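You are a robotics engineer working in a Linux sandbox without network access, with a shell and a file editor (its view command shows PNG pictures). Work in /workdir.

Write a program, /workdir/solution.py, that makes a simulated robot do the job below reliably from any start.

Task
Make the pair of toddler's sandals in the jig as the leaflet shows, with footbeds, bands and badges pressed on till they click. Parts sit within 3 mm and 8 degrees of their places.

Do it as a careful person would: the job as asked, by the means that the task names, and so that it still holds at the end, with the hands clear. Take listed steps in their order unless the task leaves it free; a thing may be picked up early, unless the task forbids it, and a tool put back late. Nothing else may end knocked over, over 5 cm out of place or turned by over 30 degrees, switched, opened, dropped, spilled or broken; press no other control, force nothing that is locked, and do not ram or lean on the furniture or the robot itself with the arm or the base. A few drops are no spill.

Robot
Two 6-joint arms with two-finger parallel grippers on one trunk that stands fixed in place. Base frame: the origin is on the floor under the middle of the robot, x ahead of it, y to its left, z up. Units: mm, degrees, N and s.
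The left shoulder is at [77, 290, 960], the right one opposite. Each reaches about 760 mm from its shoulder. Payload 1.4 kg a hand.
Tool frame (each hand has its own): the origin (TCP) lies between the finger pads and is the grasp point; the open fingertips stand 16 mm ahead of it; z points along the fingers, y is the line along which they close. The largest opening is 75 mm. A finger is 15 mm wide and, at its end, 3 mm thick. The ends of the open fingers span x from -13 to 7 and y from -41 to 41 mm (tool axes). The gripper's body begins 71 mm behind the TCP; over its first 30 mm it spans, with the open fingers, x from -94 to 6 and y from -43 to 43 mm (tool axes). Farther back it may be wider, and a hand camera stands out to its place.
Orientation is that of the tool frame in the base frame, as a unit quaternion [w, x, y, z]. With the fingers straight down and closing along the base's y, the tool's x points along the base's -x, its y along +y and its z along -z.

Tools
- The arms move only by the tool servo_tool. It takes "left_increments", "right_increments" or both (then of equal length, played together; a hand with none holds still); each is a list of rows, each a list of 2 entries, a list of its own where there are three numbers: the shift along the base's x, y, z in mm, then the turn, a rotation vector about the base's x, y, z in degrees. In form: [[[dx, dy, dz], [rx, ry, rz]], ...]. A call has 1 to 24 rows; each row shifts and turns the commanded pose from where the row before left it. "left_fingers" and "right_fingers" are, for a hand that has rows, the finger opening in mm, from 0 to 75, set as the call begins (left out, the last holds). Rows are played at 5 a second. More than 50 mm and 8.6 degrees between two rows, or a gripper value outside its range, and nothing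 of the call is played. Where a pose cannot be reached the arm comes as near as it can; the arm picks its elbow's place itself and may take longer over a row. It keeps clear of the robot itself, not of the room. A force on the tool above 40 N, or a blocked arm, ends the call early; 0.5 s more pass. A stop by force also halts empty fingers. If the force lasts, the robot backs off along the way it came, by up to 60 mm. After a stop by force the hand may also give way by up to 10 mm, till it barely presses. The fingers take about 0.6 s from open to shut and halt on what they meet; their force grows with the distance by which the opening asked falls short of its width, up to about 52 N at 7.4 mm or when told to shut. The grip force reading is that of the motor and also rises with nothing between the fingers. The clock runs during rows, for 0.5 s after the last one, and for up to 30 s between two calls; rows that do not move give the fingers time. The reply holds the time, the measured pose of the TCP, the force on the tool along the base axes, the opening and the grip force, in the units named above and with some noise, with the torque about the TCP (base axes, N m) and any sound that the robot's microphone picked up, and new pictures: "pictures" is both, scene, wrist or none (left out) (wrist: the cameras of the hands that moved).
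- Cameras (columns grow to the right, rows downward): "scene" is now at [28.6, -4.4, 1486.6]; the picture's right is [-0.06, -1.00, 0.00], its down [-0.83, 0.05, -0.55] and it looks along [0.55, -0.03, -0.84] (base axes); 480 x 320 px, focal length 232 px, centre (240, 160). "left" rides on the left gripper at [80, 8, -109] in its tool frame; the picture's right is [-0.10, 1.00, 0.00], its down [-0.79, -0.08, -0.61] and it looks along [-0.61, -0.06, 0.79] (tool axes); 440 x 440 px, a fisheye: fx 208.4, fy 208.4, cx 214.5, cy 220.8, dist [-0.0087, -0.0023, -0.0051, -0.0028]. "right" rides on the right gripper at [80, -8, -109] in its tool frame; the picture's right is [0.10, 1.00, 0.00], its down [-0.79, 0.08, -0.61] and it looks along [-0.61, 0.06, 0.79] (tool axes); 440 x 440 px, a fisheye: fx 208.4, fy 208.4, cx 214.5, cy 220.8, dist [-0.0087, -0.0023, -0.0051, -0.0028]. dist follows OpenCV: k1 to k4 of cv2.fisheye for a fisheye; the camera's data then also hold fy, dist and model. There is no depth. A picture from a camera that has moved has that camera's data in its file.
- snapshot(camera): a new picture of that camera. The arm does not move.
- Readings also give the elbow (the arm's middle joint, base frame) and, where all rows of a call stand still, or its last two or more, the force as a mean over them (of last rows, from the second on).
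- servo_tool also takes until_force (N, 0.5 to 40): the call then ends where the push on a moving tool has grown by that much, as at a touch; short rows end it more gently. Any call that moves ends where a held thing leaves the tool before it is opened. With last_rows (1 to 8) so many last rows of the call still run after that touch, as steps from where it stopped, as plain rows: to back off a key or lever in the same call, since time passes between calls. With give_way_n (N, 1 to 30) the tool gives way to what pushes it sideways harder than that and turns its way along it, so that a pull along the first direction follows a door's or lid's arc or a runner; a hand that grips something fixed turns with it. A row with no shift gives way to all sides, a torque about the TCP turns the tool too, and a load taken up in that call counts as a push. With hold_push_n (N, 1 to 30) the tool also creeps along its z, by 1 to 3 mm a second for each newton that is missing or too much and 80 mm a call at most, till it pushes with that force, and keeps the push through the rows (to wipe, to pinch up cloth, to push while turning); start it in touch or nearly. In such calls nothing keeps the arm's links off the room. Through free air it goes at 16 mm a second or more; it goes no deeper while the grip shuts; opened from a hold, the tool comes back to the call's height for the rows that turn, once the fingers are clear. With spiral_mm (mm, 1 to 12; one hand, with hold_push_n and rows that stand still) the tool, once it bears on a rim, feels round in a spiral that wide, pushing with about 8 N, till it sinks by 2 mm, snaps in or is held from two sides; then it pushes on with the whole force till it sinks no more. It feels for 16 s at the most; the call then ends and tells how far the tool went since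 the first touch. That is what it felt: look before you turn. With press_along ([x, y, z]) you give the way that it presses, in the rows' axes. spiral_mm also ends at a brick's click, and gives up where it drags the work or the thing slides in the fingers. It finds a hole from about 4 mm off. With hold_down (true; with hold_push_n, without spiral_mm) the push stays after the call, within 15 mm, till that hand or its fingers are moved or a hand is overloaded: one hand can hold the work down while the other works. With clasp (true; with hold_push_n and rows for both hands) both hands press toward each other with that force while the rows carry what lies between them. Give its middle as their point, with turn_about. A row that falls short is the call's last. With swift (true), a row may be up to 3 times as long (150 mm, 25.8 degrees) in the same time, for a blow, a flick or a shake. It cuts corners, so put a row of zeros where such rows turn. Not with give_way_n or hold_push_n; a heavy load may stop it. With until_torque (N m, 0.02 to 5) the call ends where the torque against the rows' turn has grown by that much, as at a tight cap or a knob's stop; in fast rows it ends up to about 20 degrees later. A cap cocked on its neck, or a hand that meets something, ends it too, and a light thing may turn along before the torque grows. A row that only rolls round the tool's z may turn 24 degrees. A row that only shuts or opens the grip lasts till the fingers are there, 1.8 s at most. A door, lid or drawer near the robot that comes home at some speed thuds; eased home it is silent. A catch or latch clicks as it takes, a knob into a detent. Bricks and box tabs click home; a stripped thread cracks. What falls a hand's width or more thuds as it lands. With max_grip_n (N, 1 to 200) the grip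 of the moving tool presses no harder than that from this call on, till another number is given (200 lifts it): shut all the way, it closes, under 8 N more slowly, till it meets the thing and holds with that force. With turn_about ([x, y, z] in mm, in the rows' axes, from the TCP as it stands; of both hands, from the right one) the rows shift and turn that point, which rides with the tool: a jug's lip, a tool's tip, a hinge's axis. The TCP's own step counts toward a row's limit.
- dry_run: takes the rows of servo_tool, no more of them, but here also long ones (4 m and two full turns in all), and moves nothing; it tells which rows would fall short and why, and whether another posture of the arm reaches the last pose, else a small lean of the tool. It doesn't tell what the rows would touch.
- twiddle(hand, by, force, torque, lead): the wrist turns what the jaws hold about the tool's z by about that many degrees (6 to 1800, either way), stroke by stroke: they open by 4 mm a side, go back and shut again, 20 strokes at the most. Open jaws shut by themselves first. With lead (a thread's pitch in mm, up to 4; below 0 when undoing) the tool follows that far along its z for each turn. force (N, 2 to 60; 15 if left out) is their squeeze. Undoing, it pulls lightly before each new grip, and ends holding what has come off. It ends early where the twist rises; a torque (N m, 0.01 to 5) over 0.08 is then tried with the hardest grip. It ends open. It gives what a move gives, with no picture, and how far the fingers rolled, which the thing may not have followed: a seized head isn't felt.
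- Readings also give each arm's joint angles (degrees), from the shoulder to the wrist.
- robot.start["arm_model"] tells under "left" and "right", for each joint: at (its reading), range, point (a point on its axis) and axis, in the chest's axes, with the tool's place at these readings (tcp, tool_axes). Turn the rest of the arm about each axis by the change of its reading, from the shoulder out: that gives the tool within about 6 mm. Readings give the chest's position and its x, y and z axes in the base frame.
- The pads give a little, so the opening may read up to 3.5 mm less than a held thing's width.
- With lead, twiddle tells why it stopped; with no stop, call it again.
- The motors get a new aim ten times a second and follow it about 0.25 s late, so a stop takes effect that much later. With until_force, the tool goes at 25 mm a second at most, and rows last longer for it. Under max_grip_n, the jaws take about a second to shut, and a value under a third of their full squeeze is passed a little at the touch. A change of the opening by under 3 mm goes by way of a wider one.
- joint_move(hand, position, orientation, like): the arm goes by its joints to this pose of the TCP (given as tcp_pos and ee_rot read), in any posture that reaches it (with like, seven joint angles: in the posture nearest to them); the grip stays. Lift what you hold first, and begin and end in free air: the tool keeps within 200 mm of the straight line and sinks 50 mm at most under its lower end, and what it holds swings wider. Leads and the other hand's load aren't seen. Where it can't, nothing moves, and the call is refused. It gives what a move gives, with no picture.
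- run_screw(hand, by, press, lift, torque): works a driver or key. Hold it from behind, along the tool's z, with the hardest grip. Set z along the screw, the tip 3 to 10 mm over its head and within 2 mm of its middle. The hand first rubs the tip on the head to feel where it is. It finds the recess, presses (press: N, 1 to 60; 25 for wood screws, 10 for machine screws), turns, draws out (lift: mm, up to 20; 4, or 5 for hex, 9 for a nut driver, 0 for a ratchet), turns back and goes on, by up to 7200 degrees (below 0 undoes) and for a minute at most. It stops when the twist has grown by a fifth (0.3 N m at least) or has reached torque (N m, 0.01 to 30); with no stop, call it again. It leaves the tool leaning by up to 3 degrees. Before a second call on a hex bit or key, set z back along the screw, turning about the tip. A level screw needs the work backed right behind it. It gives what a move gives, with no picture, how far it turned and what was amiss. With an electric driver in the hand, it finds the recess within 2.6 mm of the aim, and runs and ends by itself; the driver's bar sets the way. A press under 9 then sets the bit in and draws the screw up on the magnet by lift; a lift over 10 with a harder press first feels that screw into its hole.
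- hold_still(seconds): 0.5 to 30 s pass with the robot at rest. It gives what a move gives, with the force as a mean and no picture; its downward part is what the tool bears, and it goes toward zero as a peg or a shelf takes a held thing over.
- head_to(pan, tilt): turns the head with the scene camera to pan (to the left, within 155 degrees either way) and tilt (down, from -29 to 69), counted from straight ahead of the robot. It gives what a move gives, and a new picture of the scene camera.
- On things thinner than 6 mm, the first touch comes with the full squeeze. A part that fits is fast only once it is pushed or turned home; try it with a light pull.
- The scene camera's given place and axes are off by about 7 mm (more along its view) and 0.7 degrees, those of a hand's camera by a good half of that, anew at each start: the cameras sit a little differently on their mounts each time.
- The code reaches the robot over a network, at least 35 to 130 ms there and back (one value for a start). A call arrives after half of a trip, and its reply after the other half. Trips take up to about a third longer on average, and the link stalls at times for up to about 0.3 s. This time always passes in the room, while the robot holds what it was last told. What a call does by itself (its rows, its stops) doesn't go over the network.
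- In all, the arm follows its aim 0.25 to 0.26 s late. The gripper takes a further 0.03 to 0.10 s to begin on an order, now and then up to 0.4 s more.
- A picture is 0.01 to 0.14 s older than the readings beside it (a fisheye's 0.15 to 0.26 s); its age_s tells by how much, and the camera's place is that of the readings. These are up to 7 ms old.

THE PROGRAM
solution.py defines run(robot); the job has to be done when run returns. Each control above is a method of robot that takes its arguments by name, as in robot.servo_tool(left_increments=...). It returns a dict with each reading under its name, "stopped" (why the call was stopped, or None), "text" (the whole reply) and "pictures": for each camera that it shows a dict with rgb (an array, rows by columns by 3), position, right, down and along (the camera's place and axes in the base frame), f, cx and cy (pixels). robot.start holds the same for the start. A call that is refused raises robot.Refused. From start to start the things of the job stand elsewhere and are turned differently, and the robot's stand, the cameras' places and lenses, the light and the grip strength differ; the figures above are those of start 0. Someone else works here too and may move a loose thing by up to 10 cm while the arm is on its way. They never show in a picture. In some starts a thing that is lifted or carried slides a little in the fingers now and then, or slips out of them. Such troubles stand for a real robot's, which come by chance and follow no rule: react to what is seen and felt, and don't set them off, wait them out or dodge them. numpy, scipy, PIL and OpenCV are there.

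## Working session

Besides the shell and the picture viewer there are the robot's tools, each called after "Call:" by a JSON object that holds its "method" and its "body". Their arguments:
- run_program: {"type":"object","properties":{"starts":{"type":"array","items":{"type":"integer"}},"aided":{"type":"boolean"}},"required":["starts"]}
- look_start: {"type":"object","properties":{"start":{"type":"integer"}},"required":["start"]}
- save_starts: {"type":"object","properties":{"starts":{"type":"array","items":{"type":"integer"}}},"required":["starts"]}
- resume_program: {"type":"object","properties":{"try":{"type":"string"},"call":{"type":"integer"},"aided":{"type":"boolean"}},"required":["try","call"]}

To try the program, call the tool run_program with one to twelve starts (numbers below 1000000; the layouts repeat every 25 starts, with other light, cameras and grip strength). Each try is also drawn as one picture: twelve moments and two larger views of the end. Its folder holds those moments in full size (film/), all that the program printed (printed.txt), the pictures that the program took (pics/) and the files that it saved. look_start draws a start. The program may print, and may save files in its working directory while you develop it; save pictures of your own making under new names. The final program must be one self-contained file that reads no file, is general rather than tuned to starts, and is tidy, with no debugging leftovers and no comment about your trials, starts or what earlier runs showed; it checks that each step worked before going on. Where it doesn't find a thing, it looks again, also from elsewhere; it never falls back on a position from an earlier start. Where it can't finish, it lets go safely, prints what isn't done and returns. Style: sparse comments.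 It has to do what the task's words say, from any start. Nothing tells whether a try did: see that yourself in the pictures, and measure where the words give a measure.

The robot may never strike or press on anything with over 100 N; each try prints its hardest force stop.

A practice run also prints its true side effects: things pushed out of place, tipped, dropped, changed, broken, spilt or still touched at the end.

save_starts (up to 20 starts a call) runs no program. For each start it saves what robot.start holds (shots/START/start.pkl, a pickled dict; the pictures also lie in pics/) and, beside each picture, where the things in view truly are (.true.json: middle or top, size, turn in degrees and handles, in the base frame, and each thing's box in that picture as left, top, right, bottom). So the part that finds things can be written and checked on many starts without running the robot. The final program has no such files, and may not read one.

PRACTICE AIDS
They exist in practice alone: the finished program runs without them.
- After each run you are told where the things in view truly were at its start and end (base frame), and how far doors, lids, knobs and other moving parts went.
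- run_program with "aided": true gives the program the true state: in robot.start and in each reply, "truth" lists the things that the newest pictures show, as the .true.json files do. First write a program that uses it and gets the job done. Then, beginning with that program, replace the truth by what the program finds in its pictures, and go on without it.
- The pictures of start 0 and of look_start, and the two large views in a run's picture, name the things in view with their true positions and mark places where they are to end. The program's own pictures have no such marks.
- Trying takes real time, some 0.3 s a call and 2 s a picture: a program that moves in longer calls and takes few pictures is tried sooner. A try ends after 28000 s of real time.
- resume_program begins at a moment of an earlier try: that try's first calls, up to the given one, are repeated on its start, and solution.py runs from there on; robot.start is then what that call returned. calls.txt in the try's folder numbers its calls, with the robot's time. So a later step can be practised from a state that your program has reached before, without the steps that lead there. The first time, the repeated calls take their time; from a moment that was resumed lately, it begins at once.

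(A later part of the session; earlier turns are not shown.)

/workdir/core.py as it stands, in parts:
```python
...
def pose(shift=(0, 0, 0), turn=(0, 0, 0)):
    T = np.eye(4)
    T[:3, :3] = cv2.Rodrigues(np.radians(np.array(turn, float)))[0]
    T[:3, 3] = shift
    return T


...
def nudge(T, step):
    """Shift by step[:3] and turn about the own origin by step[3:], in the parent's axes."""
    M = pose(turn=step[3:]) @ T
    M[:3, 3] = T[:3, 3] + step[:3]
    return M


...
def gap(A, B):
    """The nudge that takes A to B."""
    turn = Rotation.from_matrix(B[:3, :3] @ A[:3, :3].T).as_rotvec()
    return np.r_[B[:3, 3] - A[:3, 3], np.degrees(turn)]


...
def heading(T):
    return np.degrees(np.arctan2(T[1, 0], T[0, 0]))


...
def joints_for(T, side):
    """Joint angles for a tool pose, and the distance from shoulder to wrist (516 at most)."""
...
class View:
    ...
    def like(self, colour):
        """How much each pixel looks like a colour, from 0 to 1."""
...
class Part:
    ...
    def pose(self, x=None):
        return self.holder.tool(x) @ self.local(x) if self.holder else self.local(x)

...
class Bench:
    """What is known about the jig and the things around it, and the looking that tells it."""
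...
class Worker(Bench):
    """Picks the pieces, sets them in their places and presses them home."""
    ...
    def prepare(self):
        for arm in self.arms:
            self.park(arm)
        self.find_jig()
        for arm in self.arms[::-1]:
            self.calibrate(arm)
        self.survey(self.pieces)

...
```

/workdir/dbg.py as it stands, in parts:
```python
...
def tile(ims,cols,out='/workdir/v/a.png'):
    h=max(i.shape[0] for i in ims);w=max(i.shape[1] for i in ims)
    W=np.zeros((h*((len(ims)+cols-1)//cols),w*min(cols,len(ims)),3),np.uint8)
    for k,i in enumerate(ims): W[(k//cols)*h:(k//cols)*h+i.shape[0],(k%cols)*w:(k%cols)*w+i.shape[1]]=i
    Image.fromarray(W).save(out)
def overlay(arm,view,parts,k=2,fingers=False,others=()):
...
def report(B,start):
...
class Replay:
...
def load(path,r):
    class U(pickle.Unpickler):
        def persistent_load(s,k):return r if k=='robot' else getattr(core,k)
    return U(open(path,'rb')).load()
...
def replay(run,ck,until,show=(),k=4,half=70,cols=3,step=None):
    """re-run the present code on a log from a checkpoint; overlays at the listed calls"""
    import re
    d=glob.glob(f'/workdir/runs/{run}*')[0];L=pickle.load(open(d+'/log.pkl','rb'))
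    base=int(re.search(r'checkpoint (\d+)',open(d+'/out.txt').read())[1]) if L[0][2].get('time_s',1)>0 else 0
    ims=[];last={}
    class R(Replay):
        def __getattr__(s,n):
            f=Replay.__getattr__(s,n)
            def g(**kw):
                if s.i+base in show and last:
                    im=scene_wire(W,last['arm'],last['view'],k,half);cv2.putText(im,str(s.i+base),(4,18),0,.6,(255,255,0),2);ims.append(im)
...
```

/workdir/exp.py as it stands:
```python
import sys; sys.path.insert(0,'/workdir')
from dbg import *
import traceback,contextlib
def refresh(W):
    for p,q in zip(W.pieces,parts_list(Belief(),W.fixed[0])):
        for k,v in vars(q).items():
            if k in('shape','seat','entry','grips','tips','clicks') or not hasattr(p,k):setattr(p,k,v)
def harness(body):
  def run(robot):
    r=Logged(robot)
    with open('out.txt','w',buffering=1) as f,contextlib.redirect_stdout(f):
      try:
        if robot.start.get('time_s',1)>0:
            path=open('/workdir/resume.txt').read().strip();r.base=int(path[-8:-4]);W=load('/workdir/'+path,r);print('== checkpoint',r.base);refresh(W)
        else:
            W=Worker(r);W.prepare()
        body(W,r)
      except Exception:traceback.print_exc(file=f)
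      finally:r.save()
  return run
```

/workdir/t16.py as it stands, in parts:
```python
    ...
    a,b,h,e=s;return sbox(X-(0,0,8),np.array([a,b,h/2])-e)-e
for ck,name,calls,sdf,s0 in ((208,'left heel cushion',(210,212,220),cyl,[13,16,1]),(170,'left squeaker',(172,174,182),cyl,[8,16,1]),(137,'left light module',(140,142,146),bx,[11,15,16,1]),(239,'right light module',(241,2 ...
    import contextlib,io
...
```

View /workdir/v/a.png

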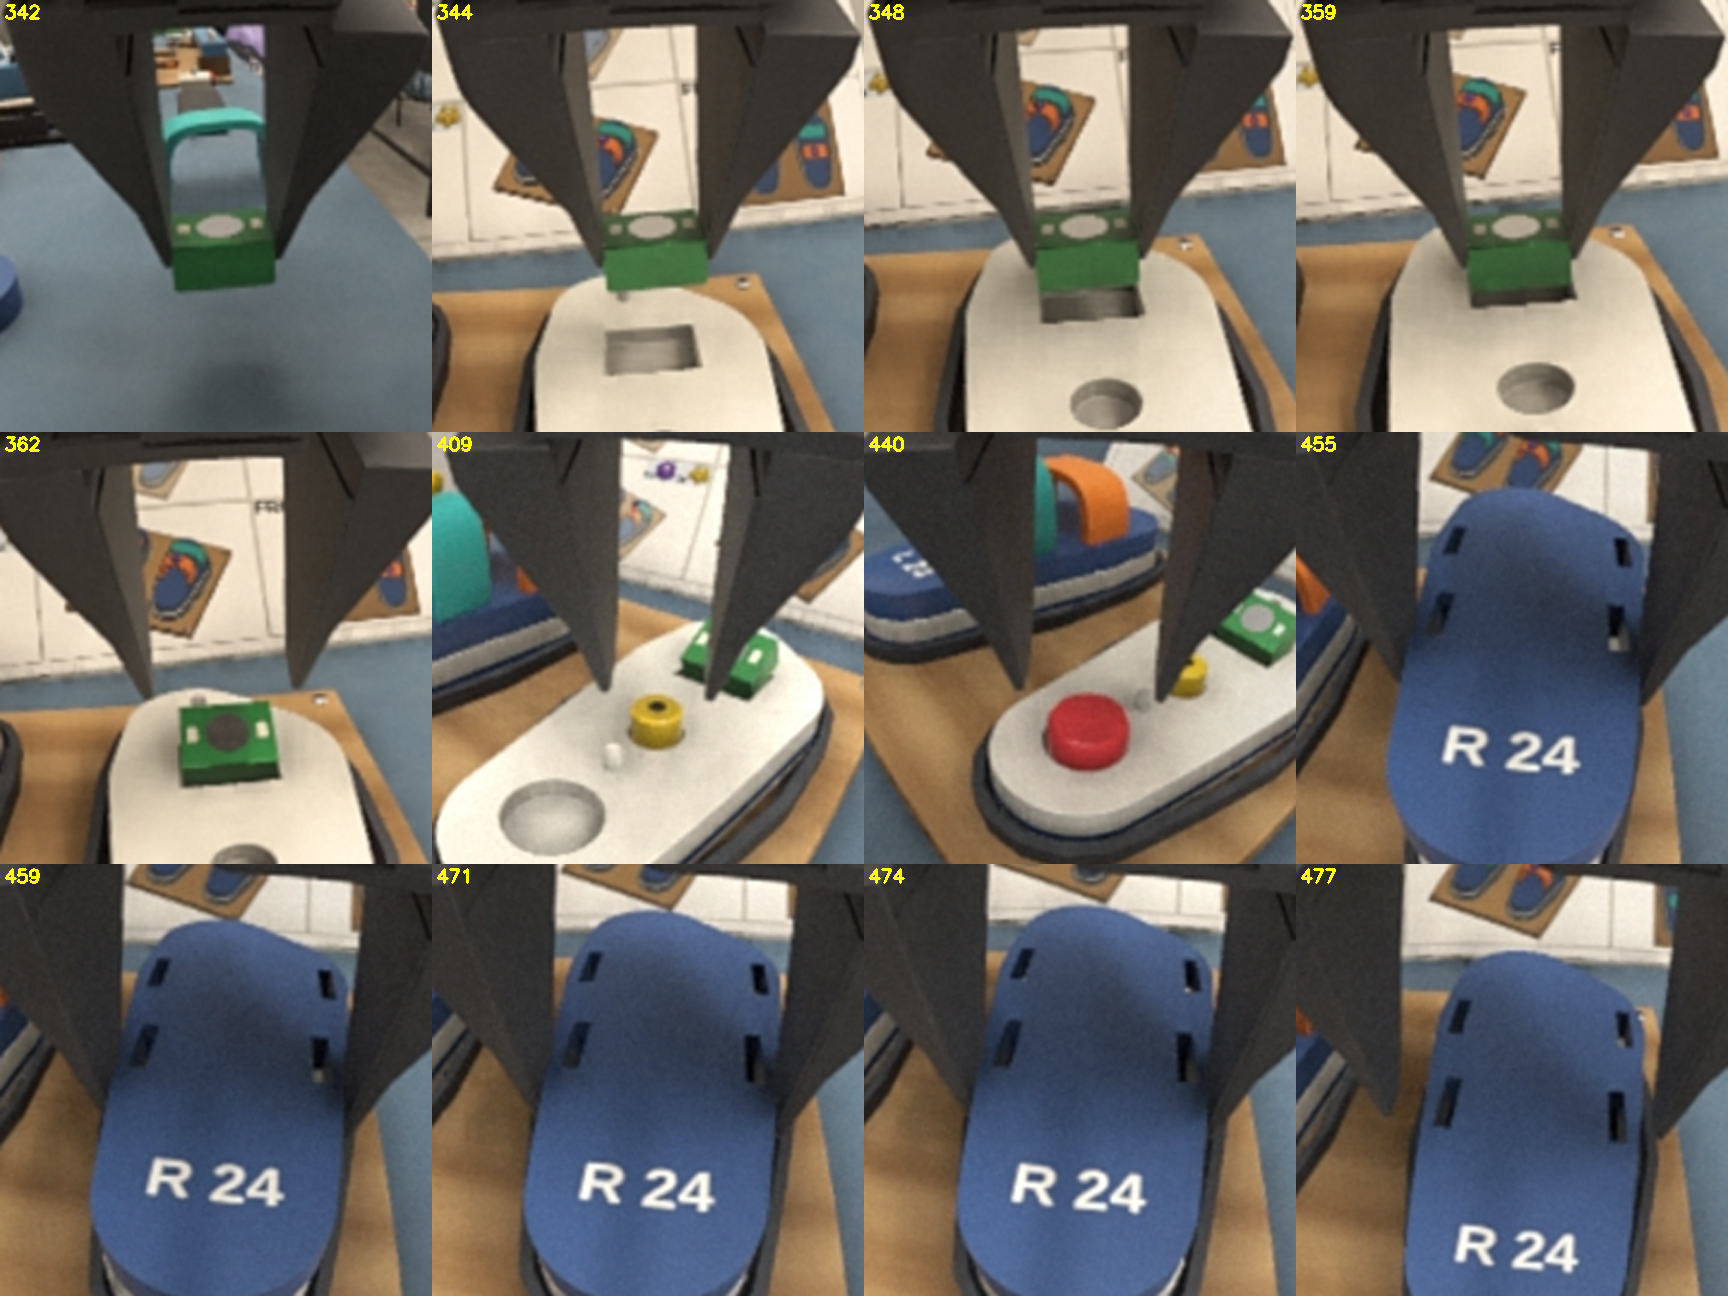

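```bash
cd /workdir && cat > /tmp/t.py <<'EOF'
import sys; sys.path.insert(0,'/workdir')
from dbg import *
def rd(r,n):
    w,x,y,z=r[n+'_ee_rot'];return pose(r[n+'_tcp_pos'],np.degrees(Rotation.from_quat([x,y,z,w]).as_rotvec()))
L=pickle.load(open('runs/020_start4/log.pkl','rb'))
last={n:rd(L[0][2],n) for n in('left','right')}
for i,(n,k,r) in enumerate(L):
    if n!='servo_tool':continue
    for a,s in(('left',1),('right',-1)):
        if a+'_increments' in k:
            C=last[a].copy()
            for row in k[a+'_increments']:C=nudge(C,np.r_[row[0],row[1]])
            q0,qc,q1=[joints_for(T,s)[0] for T in(last[a],C,rd(r,a))]
            if 342<i+302<410 or 455<i+302<470: print(i+302,a[0],len(k[a+'_increments']),'S' if r['stopped'] else ' ','cmd',qc-q0,'err',q1-qc,'xyz',gap(last[a],C)[:3],gap(C,rd(r,a))[:3])
    for a in last:last[a]=rd(r,a)
EOF
python3 /tmp/t.py
```

```text
343 l 22   cmd [-22.44  -6.68   7.92   0.1   30.86  62.14] err [ 0.04  0.36 -1.24  0.76  0.02  0.03] xyz [184.08 192.91  19.63] [ 1.52 -1.61  2.57]
345 l 3   cmd [-0.18  0.87  2.81 -3.56  0.02 -0.03] err [ 0.2  -0.08  0.57 -0.39  0.11  0.04] xyz [ -0.35   2.64 -19.29] [-1.85 -0.64 -1.91]
346 l 3   cmd [-0.18  0.18 -0.54  0.25 -0.1  -0.04] err [ 0.09 -0.02  0.04 -0.2   0.13  0.02] xyz [1.87 0.47 0.91] [ 0.23 -0.87  0.29]
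347 l 3   cmd [-0.09  0.03 -0.05  0.21 -0.12 -0.02] err [-0.06 -0.07  0.23 -0.25  0.01  0.04] xyz [-0.22  0.83 -0.29] [ 0.32  0.47 -0.31]
349 l 3   cmd [ 0.18  0.18  0.02 -0.22  0.14 -0.08] err [-0.03 -0.11 -0.11  0.26 -0.1   0.11] xyz [-0.55 -1.2  -1.47] [-0.15  0.    1.27]
350 l 3   cmd [-0.02  0.11  0.1  -0.25  0.1  -0.11] err [-0.08 -0.1   0.34  0.03 -0.17  0.06] xyz [ 0.44  0.38 -1.27] [-1.14  1.12 -1.03]
351 l 3   cmd [ 0.13  0.11 -0.35 -0.02  0.17 -0.06] err [ 0.02 -0.07  0.1  -0.1  -0.    0.12] xyz [ 0.86 -1.58  1.03] [-0.06 -0.32  0.27]
352 l 3   cmd [-0.11  0.08 -0.11  0.11  0.01 -0.12] err [ 0.02 -0.14  0.21 -0.27  0.01  0.  ] xyz [ 0.59  1.04 -0.28] [ 0.21 -0.34  0.48]
353 l 3   cmd [ 0.02  0.14 -0.22  0.27 -0.01 -0.  ] err [-0.05  0.26 -0.62  0.45 -0.02  0.14] xyz [-0.39  0.06 -0.48] [ 0.79 -0.16  0.38]
354 l 3   cmd [ 0.12 -0.26  0.61 -0.45  0.02 -0.14] err [ 0.12  0.06  0.62 -0.33  0.15 -0.34] xyz [-1.14 -0.37 -0.38] [-2.06  0.87 -3.52]
355 l 3   cmd [-0.21 -0.05 -0.65  0.35 -0.15  0.34] err [ 0.03 -0.   -0.07 -0.17  0.14 -0.13] xyz [ 2.59 -0.18  3.51] [ 0.91 -0.42  0.69]
356 l 3   cmd [ 0.02  0.01  0.05  0.18 -0.14  0.14] err [ 0.08  0.07 -0.01  0.15  0.15 -0.09] xyz [-1.12  0.05 -0.69] [-0.78  0.25 -0.71]
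357 l 11 S cmd [ 0.    1.32  1.32 -2.64  0.    0.  ] err [ 0.   -1.01 -0.65  1.16  0.2  -0.01] xyz [  0.     0.   -16.33] [ 1.6  -0.5  11.63]
358 l 8 S cmd [ 0.    0.97  0.89 -1.86  0.    0.  ] err [-0.05 -0.78 -1.23  2.01  0.    0.07] xyz [  0.     0.   -11.63] [ 0.8   0.   11.53]
360 l 1   cmd [0. 0. 0. 0. 0. 0.] err [ 0.01  0.1  -0.18  0.08  0.01  0.01] xyz [0. 0. 0.] [ 0.2 -0.3 -0.1]
361 l 3   cmd [ 0.   -1.6  -2.26  3.86  0.    0.  ] err [ 0.01  0.09  0.36 -0.12  0.03 -0.07] xyz [ 0.   0.  22.7] [-1.2  1.  -2.7]
363 l 24   cmd [-75.03 -57.77  36.03  39.14 -20.25 -61.2 ] err [ 0.2   0.76 -0.94  0.28  0.45  0.93] xyz [-260.01  488.89  199.  ] [2.21 1.41 0.9 ]
364 l 3   cmd [0. 0. 0. 0. 0. 0.] err [ 0.  0.  0.  0. -0. -0.] xyz [-0.  0.  0.] [0. 0. 0.]
365 r 24   cmd [ 47.53  57.24 -31.73 -45.84  -1.73   3.14] err [-0.06  0.3  -1.2   0.89 -0.04 -0.42] xyz [ 400.75  171.15 -227.31] [ 1.75 -0.95  2.61]
366 r 1   cmd [0. 0. 0. 0. 0. 0.] err [-0.   -0.03  0.06 -0.03 -0.   -0.  ] xyz [0. 0. 0.] [-0.1  0.   0. ]
368 r 3   cmd [-0.48  0.29  4.02 -4.45 -0.33 -0.24] err [ 0.08  0.29 -0.52  0.38  0.22  0.22] xyz [ -4.69  -3.54 -19.  ] [ 0.39  0.24 -0.4 ]
369 r 22 S cmd [ 0.    3.37  1.2  -4.56  0.    0.  ] err [ 0.02 -2.83  0.51  2.54  0.02  0.01] xyz [  0.     0.   -32.29] [-3.1   0.4  20.59]
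370 r 14 S cmd [ 0.    2.23  0.62 -2.85  0.    0.  ] err [ 0.04 -1.53 -0.17  1.47  0.12  0.01] xyz [  0.     0.   -20.59] [ 0.6   0.   13.39]
371 r 9 S cmd [ 0.    1.48  0.35 -1.83  0.    0.  ] err [ 0.05 -1.56 -0.13  1.55 -0.01 -0.06] xyz [  0.     0.   -13.39] [ 0.2   0.5  13.29]
373 r 3   cmd [ 0.37 -0.96  0.06  0.71  0.06 -0.06] err [-0.13  0.72 -0.75  0.22 -0.22  0.11] xyz [0.37 3.38 7.74] [ 0.83 -0.58 -3.04]
374 r 3   cmd [ 0.12 -0.72  0.74 -0.22  0.22 -0.11] err [-0.06 -0.07  0.18 -0.03 -0.08  0.14] xyz [-0.82  0.55  3.03] [-0.68 -0.15 -0.23]
375 r 3   cmd [ 0.05  0.08 -0.18  0.03  0.08 -0.14] err [-0.05 -0.08  0.18 -0.03 -0.08  0.14] xyz [0.68 0.13 0.22] [-0.68 -0.13 -0.22]
376 r 3   cmd [ 0.05  0.08 -0.18  0.03  0.08 -0.14] err [-0.01 -0.22  0.63 -0.55 -0.15 -0.15] xyz [0.68 0.13 0.21] [-0.58  0.27 -0.61]
377 r 3   cmd [ 0.01  0.22 -0.63  0.56  0.15  0.15] err [-0.05 -0.09 -0.67  0.37 -0.19 -0.17] xyz [ 0.58 -0.29  0.61] [ 2.62 -0.31  3.99]
378 r 3   cmd [ 0.02  0.09  0.67 -0.36  0.18  0.17] err [ 0.02 -0.12  0.4  -0.06 -0.13 -0.16] xyz [-2.63  0.02 -4.01] [-1.57  0.58 -0.89]
379 r 3   cmd [ 0.    0.13 -0.41  0.07  0.12  0.16] err [ 0.12 -0.08 -0.2   0.1   0.42  0.07] xyz [ 1.59 -0.35  0.88] [ 1.01 -0.05  1.72]
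380 r 3   cmd [-0.33  0.09  0.2  -0.11 -0.42 -0.07] err [-0.04 -0.1   0.44 -0.18  0.13  0.13] xyz [-1.16 -2.01 -1.73] [-1.54 -0.49 -1.27]
381 r 1   cmd [0. 0. 0. 0. 0. 0.] err [ 0.08  0.14 -0.51  0.37  0.15  0.04] xyz [0. 0. 0.] [1.  0.3 1. ]
382 r 4   cmd [ 0.   -2.82 -1.74  4.56  0.    0.  ] err [ 0.15  0.48  0.15 -0.49  0.05  0.01] xyz [ 0.  0. 30.] [-0.1  1.3 -4.7]
384 r 21   cmd [ 39.59 -14.33  20.16  -5.42   4.14   8.76] err [-0.07 -0.47  0.21  0.07 -0.46  0.02] xyz [-140.86  329.62   26.38] [-0.74  0.38  2.72]
386 r 3   cmd [-0.43  2.09  1.15 -2.87  0.13 -0.05] err [ 0.08 -0.19  0.01  0.1   0.21  0.14] xyz [  1.86  -3.86 -20.03] [-0.06  0.26  1.43]
387 r 3   cmd [-0.07  0.31  0.03 -0.25 -0.2  -0.14] err [-0.06 -0.03 -0.05  0.12  0.1   0.07] xyz [ 0.04 -0.12 -2.44] [ 0.36 -0.68  0.34]
388 r 3   cmd [ 0.26  0.03  0.05 -0.12 -0.1  -0.07] err [-0.05  0.1  -0.02  0.16  0.06  0.04] xyz [-1.36  2.15 -0.34] [-0.34 -0.95 -0.96]
389 r 3   cmd [-0.02 -0.1   0.01 -0.15 -0.06 -0.04] err [ 0.01  0.13 -0.34  0.21  0.03  0.03] xyz [0.7  0.48 0.96] [0.7  0.52 0.44]
390 r 3   cmd [-0.01 -0.13  0.34 -0.21 -0.03 -0.03] err [-0.04  0.01  0.06  0.06  0.07 -0.03] xyz [-0.69 -0.52 -0.44] [-0.21 -0.88 -0.46]
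391 r 3   cmd [ 0.01 -0.   -0.07 -0.06 -0.07  0.03] err [0.07 0.03 0.1  0.01 0.1  0.04] xyz [0.37 0.67 0.46] [-0.77 -0.17 -0.76]
392 r 3   cmd [-0.02 -0.02 -0.11 -0.01 -0.1  -0.04] err [-0.14 -0.03  0.47 -0.6  -0.1  -0.07] xyz [0.53 0.53 0.76] [ 0.27 -1.03 -1.46]
393 r 3   cmd [ 0.2   0.03 -0.47  0.6   0.1   0.07] err [-0.02 -0.05 -0.35 -0.02 -0.1  -0.15] xyz [-0.58  1.49  1.45] [1.88 1.31 2.25]
394 r 3   cmd [-0.02  0.05  0.34  0.02  0.11  0.15] err [ 0.03 -0.05  0.22 -0.19 -0.01 -0.16] xyz [-1.67 -1.58 -2.25] [-0.43 -0.12 -0.45]
396 r 3   cmd [ 0.18  0.29 -0.18 -0.04 -0.18  0.14] err [ 0.09 -0.11 -0.05  0.31  0.18 -0.09] xyz [-0.91  2.1  -1.46] [-0.69 -0.2   0.76]
397 r 3   cmd [-0.28  0.11  0.05 -0.31 -0.17  0.09] err [-0.04  0.13 -0.12  0.22 -0.04  0.01] xyz [ 1.66 -1.19 -0.76] [-0.26 -0.51 -0.74]
398 r 3   cmd [ 0.24 -0.12  0.11 -0.21  0.04 -0.01] err [ 0.03  0.08  0.36 -0.52  0.19  0.21] xyz [-0.67  1.89  0.73] [-0.13 -0.29 -1.83]
399 r 3   cmd [-0.22 -0.07 -0.36  0.52 -0.19 -0.2 ] err [-0.01  0.08  0.1  -0.24 -0.14  0.17] xyz [ 1.1  -1.1   1.83] [-0.1   0.5  -0.83]
400 r 3   cmd [ 0.2  -0.07 -0.1   0.25  0.14 -0.17] err [-0.07 -0.06  0.18 -0.3  -0.13 -0.08] xyz [-0.83  0.88  0.82] [ 0.43 -0.08 -0.02]
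401 r 3   cmd [-0.02  0.06 -0.18  0.3   0.14  0.08] err [ 0.01 -0.18  0.12 -0.1  -0.01 -0.  ] xyz [ 0.06 -0.61  0.02] [0.04 0.21 0.98]
402 r 3   cmd [-0.02  0.18 -0.13  0.1   0.01  0.  ] err [ 0.06 -0.08 -0.65  0.57  0.    0.03] xyz [-0.01 -0.25 -0.98] [1.21 1.45 3.28]
403 r 3   cmd [-0.15  0.08  0.64 -0.57 -0.   -0.03] err [-0.02 -0.03  0.17  0.2  -0.09  0.07] xyz [-0.74 -2.12 -3.28] [-1.56 -0.88 -0.92]
404 r 11 S cmd [ 0.    1.76  0.89 -2.65  0.    0.  ] err [-0.11 -0.91 -0.73  1.47 -0.12 -0.11] xyz [  0.     0.   -16.07] [1.5  0.2  9.57]
405 r 7 S cmd [ 0.    1.06  0.5  -1.56  0.    0.  ] err [ 0.16 -1.1  -0.24  1.14  0.12  0.01] xyz [ 0.    0.   -9.57] [-0.4   1.    9.07]
407 r 1   cmd [0. 0. 0. 0. 0. 0.] err [-0.14  0.08 -0.35  0.47 -0.11  0.01] xyz [0. 0. 0.] [ 0.5 -0.7  0.5]
408 r 3   cmd [ 0.   -2.34 -1.55  3.89  0.    0.  ] err [ 0.11  0.52  0.09 -0.19  0.15  0.11] xyz [ 0.  0. 23.] [-1.3 -0.1 -4.6]
456 r 3   cmd [ 0.16  1.32  1.8  -3.27  0.77  0.12] err [-0.05  0.34 -0.81  0.47  0.04 -0.21] xyz [  1.78   0.25 -18.77] [1.32 0.05 0.67]
457 r 3   cmd [ 0.05 -0.27  0.92 -0.65 -0.07  0.21] err [-0.01  0.11  0.06  0.11  0.07  0.2 ] xyz [-1.37 -0.01 -1.73] [-0.73 -0.69 -1.17]
458 r 3   cmd [ 0.01 -0.11 -0.06 -0.12 -0.08 -0.19] err [ 0.    0.15 -0.04  0.02  0.05  0.2 ] xyz [0.72 0.69 1.15] [-0.12 -0.09 -1.05]
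460 r 3   cmd [ 0.1  -0.19  0.56 -0.66 -0.04 -0.18] err [-0.1   0.21 -0.64  0.38 -0.03 -0.06] xyz [-0.23  0.94 -0.78] [ 1.33 -0.04  0.98]
461 r 3   cmd [ 0.1  -0.21  0.63 -0.37  0.03  0.06] err [-0.    0.23  0.01 -0.02 -0.06 -0.06] xyz [-1.34  0.03 -1.  ] [-0.56 -0.23 -1.9 ]
462 r 3   cmd [-0.   -0.22 -0.01  0.03  0.05  0.07] err [ 0.07 -0.11  0.18 -0.21  0.06 -0.03] xyz [0.56 0.22 1.88] [-0.06  0.48  0.12]
463 r 3   cmd [-0.18  0.11 -0.18  0.21 -0.07  0.03] err [ 0.08 -0.26  0.47 -0.28  0.16 -0.01] xyz [ 0.56 -1.2  -0.14] [-0.56 -0.1   0.14]
464 r 3   cmd [-0.01  0.27 -0.47  0.29 -0.16  0.01] err [ 0.01  0.17 -0.91  0.43  0.04 -0.02] xyz [ 0.2   0.59 -0.16] [2.   1.31 2.56]
465 r 3   cmd [-0.01 -0.17  0.91 -0.43 -0.05  0.02] err [ 0.01 -0.18  0.98 -0.79  0.1  -0.  ] xyz [-1.99 -1.33 -2.58] [-0.91 -0.87 -2.72]
466 r 3   cmd [-0.02  0.19 -0.99  0.8  -0.11  0.  ] err [ 0.14 -0.18  0.21 -0.18  0.09 -0.01] xyz [0.9  0.85 2.69] [-0.4   0.85  0.61]
467 r 3   cmd [-0.21  0.19 -0.22  0.19 -0.1   0.01] err [-0.07  0.02 -0.53  0.6   0.04  0.08] xyz [ 0.75 -1.35 -0.63] [ 0.55 -0.45  2.13]
468 r 14 S cmd [ 0.    1.44  1.94 -3.38  0.    0.  ] err [-0.01 -0.97 -1.26  2.39  0.02 -0.  ] xyz [  0.     0.   -20.13] [-0.4  -0.5  13.33]
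469 r 9 S cmd [ 0.    0.99  1.22 -2.21  0.    0.  ] err [-0.02 -0.82 -0.82  1.66 -0.16 -0.  ] xyz [  0.     0.   -13.33] [-0.4   0.1  10.23]
```

```bash
cd /workdir && cat > /tmp/t.py <<'EOF'
import sys; sys.path.insert(0,'/workdir')
from exp import *
ims=[]
snap=None
orig=Worker.check_hold
def spy(W,arm,view):
    orig(W,arm,view)
    im=overlay(arm,view,[arm.held],k=5);ims.append(np.ascontiguousarray(im[850:1300,880:1330]))
    m=cv2.resize(np.uint8(view.like('green')*255),None,fx=5,fy=5)[::-1,::-1][850:1300,880:1330];ims.append(np.dstack([m]*3))
    h=view.hue[::-1,::-1];s=view.saturation[::-1,::-1];print(h[196:216:2,228].round(),s[196:216:2,228],view.light[::-1,::-1][196:216:2,228])
Worker.check_hold=spy
def step(W):
    p=[p for p in W.pieces if p.name=='right light module'][0];W.fit(p)
replay('020',330,362,step=step)
tile(ims,4)
EOF
python3 /tmp/t.py
```

```text
plan right light module left [ 59.8   65.97  51.93  34.2   75.32 -30.56]
confirm right light module 0.84 [ 347.9  -204.81  747.72]
   felt 783.1 [ 1.4 -0.9 -0.4]
   felt 768.6 [-0.9  0.9  1.8]
   felt 769.4 [-2.1  3.6  1.2]
touch 0.62 [-2.1  3.6  1.2] [ 59.79  65.99  53.36  32.96  74.44 -31.66]
confirm right light module 0.81 [ 347.58 -203.68  747.72]
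grip 28.6 30 [-0.93  0.57 -2.87  0.19  0.22 -0.19]
hold right light module 28.6 loose 0.37 [ 0.95  0.15  0.73  0.1   0.99 -0.02] tight 0.33 [0.76 0.12 0.43 0.04 0.32 0.07]
[179. 179. 179. 179. 180. 179. 179. 180. 178. 177.] [0.1  0.11 0.11 0.1  0.1  0.1  0.1  0.1  0.11 0.11] [144.85 143.21 141.89 138.94 134.07 126.11 116.55 102.41  94.76  89.88]
hold right light module 28.6 loose 0.33 [1.26 0.13 0.71 0.02 1.23 0.1 ] tight 0.29 [ 0.89  0.15  0.51  0.13  0.44 -0.02]
[135. 111.  97.  87.  90.  81.  82.  66.  61.  58.] [0. 0. 0. 0. 0. 0. 0. 0. 0. 0.] [226.8  225.17 225.93 224.56 225.07 223.51 223.03 222.15 222.63 220.03]
watch {'jig': 1.0, 'rim': 1.0, 'right sole': 1.0, 'left footbed': 0.67, 'left low band': 0.92, 'left high band': 0.81} [ 0.31 -1.85 -0.02  0.07 -0.09 -0.13]
hold right light module 28.6 loose 0.37 [1.2  0.25 0.95 0.16 1.   0.08] tight 0.3 [ 0.99  0.19  0.57  0.19  0.53 -0.07]
[97. 87. 64. 67. 66. 56. 29. 37. 29. 28.] [0.   0.   0.   0.   0.   0.   0.01 0.01 0.01 0.01] [215.78 214.48 212.36 209.87 208.76 205.33 200.31 197.19 185.19 184.93]
watch {'jig': 1.0, 'rim': 1.0, 'right sole': 1.0, 'left footbed': 0.65, 'left low band': 0.98, 'left high band': 0.88} [ 0.07 -1.81 -0.15  0.06 -0.02 -0.13]
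near [-0.66  0.65  8.33  0.27  0.08 -0.07] [ 3.2 -3.3 -1.5]
   felt 802.3 [ 3.5 -5.   2.4]
   felt 802.2 [-4.6  3.5  0.6]
down True [ 1.9   0.09  3.49  0.1  -0.41  0.1 ] [-4.6  3.5  0.6] 3
hold right light module 28.6 loose 0.35 [1.6  0.29 1.31 0.01 0.57 0.37] tight 0.32 [ 1.15  0.24  0.66  0.22  0.62 -0.04]
[68. 68. 57. 45. 51. 44. 51. 27. 37. 51.] [0.   0.   0.   0.   0.   0.   0.   0.01 0.   0.  ] [219.52 217.23 214.33 212.26 211.75 209.84 206.63 175.31 200.81 201.24]
watch {'jig': 0.98, 'rim': 0.96, 'right sole': 0.96, 'left footbed': 0.66, 'left low band': 0.96, 'left high band': 0.95} [ 0.04 -1.8  -0.21  0.12 -0.18 -0.18]
seen [ 1.84 -0.26  3.28  0.15 -0.51 -0.01]
placed right light module 0.41 [ 0.01 -0.22  0.15  0.   -0.01 -0.67]
```

View /workdir/v/a.png

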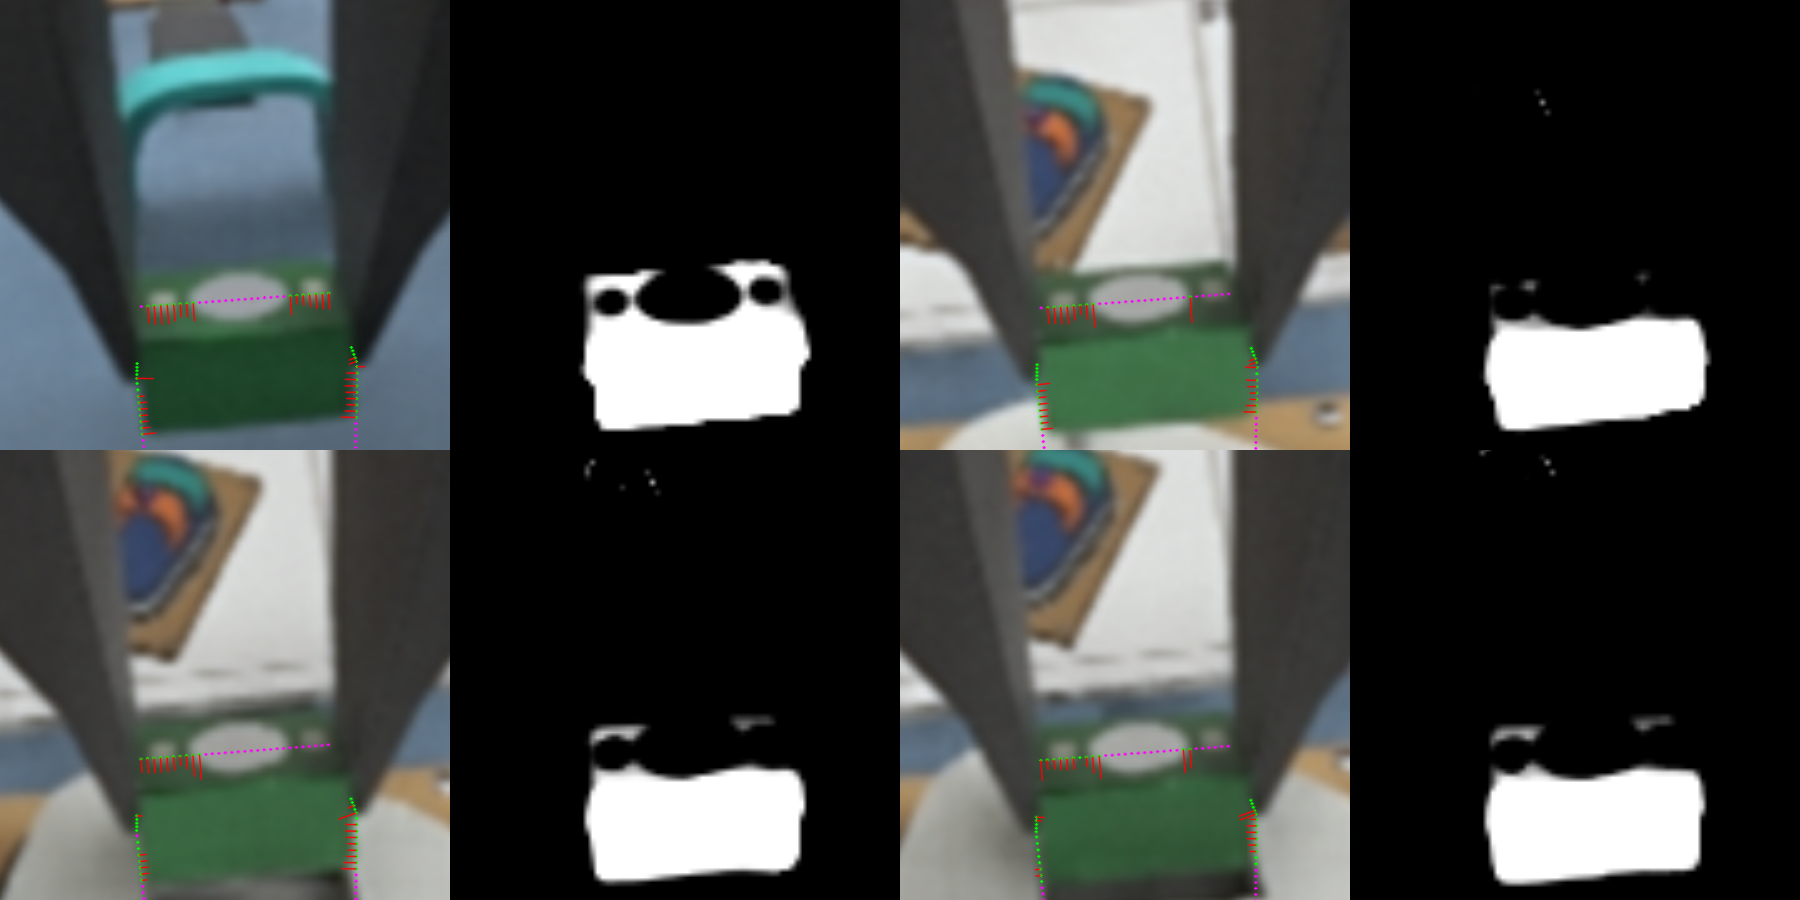

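```bash
cd /workdir && cat > /tmp/t.py <<'EOF'
import sys; sys.path.insert(0,'/workdir')
from exp import *
orig=Bench.sightings
ims=[]
def spy(W,arm,view,shapes,*a,**k):
    f=orig(W,arm,view,shapes,*a,**k)
    for s,sh,T in f:
        if sh.colour in('orange','teal','yellow','purple'):print(len(ims),sh.colour,round(sh.height),round(s,2),T[:3,3],round(heading(T)))
    ims.append(np.uint8(np.clip(view.image,0,255))[::-1,::-1]);return f
Bench.sightings=spy
for run in('016','015','014'):
    L=pickle.load(open(glob.glob(f'runs/{run}*')[0]+'/log.pkl','rb'))
    if L[0][2].get('time_s',1)==0:break
print(run)
W=Worker(Replay(L));t=time.time();W.prepare();print(time.time()-t);report(W,4);tile(ims,4)
EOF
python3 /tmp/t.py
```

```text
016
0 yellow 16 0.92 [444.66 523.01 740.  ] 0
0 yellow 15 0.81 [435.38 517.17 751.  ] 0
0 orange 58 0.74 [339.65 296.49 740.  ] 63
0 orange 46 0.76 [344.93 294.07 740.  ] 68
0 teal 58 0.91 [309.44 426.1  740.  ] 133
0 teal 46 0.83 [310.39 426.41 740.  ] 134
1 yellow 16 0.92 [445.29 526.24 740.  ] 0
1 yellow 15 0.78 [445.86 520.23 751.  ] 43
3 yellow 16 0.85 [447.42 522.49 740.  ] 0
3 yellow 15 0.76 [440.01 508.39 751.  ] -13
3 yellow 16 0.54 [326.82  13.46 740.  ] 0
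3 yellow 15 0.63 [323.09  23.7  751.  ] 5
3 orange 58 0.83 [341.78 288.08 740.  ] 64
3 orange 46 0.88 [343.01 290.23 740.  ] 69
3 orange 58 0.6 [ 513.62 -402.64  740.  ] 30
3 orange 46 0.72 [ 519.49 -421.88  740.  ] 34
3 purple 15 0.95 [323.25  82.34 751.  ] 0
3 teal 58 0.94 [314.01 422.02 740.  ] 136
3 teal 46 0.9 [316.01 426.19 740.  ] 138
3 teal 46 0.67 [ 337.2 -358.1  740. ] 102
4 yellow 16 0.68 [326.71  30.62 740.  ] 0
4 yellow 15 0.8 [325.98  22.85 751.  ] 148
4 yellow 16 0.67 [ 635.21 -341.48  740.  ] 0
4 yellow 15 0.61 [ 616.91 -332.13  751.  ] -64
4 orange 58 0.87 [ 476.98 -392.58  740.  ] 89
4 orange 46 0.91 [ 474.62 -393.16  740.  ] 86
4 orange 58 0.59 [347.36 270.88 740.  ] 73
4 orange 46 0.7 [348.88 287.16 740.  ] 72
4 purple 15 0.94 [326.04  83.51 751.  ] -45
4 teal 58 0.87 [317.   423.47 740.  ] 138
4 teal 46 0.76 [317.18 435.97 740.  ] 143
5 yellow 16 0.8 [ 636.45 -340.26  740.  ] 0
5 yellow 15 0.71 [ 624.4  -331.36  751.  ] 135
6 yellow 16 0.93 [ 638.36 -338.8   740.  ] 0
6 yellow 15 0.79 [ 629.1  -339.13  751.  ] 60
6 orange 58 0.88 [ 522.35 -409.49  740.  ] 41
6 orange 46 0.88 [ 524.37 -410.61  740.  ] 42
7 yellow 16 0.57 [330.37  45.38 740.  ] 0
7 yellow 15 0.68 [327.68  23.2  751.  ] 61
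7 yellow 16 0.92 [ 646.04 -343.16  740.  ] 0
7 yellow 15 0.86 [ 628.04 -342.44  751.  ] -135
7 orange 58 0.86 [ 526.7 -411.   740. ] 45
7 orange 46 0.85 [ 533.47 -412.57  740.  ] 47
7 purple 15 0.88 [328.45  85.03 751.  ] -105
7 teal 58 0.91 [ 337.3  -349.19  740.  ] 95
7 teal 46 0.92 [ 342.1  -349.86  740.  ] 96
17.70766043663025
left sole            0.91 [-0.82  4.62 -2.4 ] 0.0
right sole           0.94 [ 3.96 -1.18 -2.4 ] 0.0
left light module    0.90 [-1.6   4.94  0.3 ] -1.0
left squeaker        0.92 [-1.08  5.71  0.6 ] 0.0
left heel cushion    0.96 [-1.87  4.82  0.6 ] 0.0
right light module   0.93 [ 2.19 -1.23  0.3 ] 0.0
right squeaker       0.84 [ 5.98 -0.34  0.6 ] 0.0
right heel cushion   0.93 [ 5.33 -1.69  0.6 ] 0.0
left footbed         0.97 [-1.69  1.74  0.6 ] 1.0
right footbed        0.96 [ 0.27 -2.71  0.6 ] 1.0
left low band        0.91 [ 128.25 -682.69    0.6 ] 18.0
right low band       0.89 [ 4.73 -3.4   0.6 ] 0.0
left high band       0.91 [-3.93  4.57  0.6 ] -1.0
right high band      0.86 [ 4.98 -3.03  0.6 ] -2.0
left star badge      1.01 [2.61 0.44 0.1 ] 0.0
right flower badge   0.95 [-0.12 -0.19  0.1 ] 0.0
```

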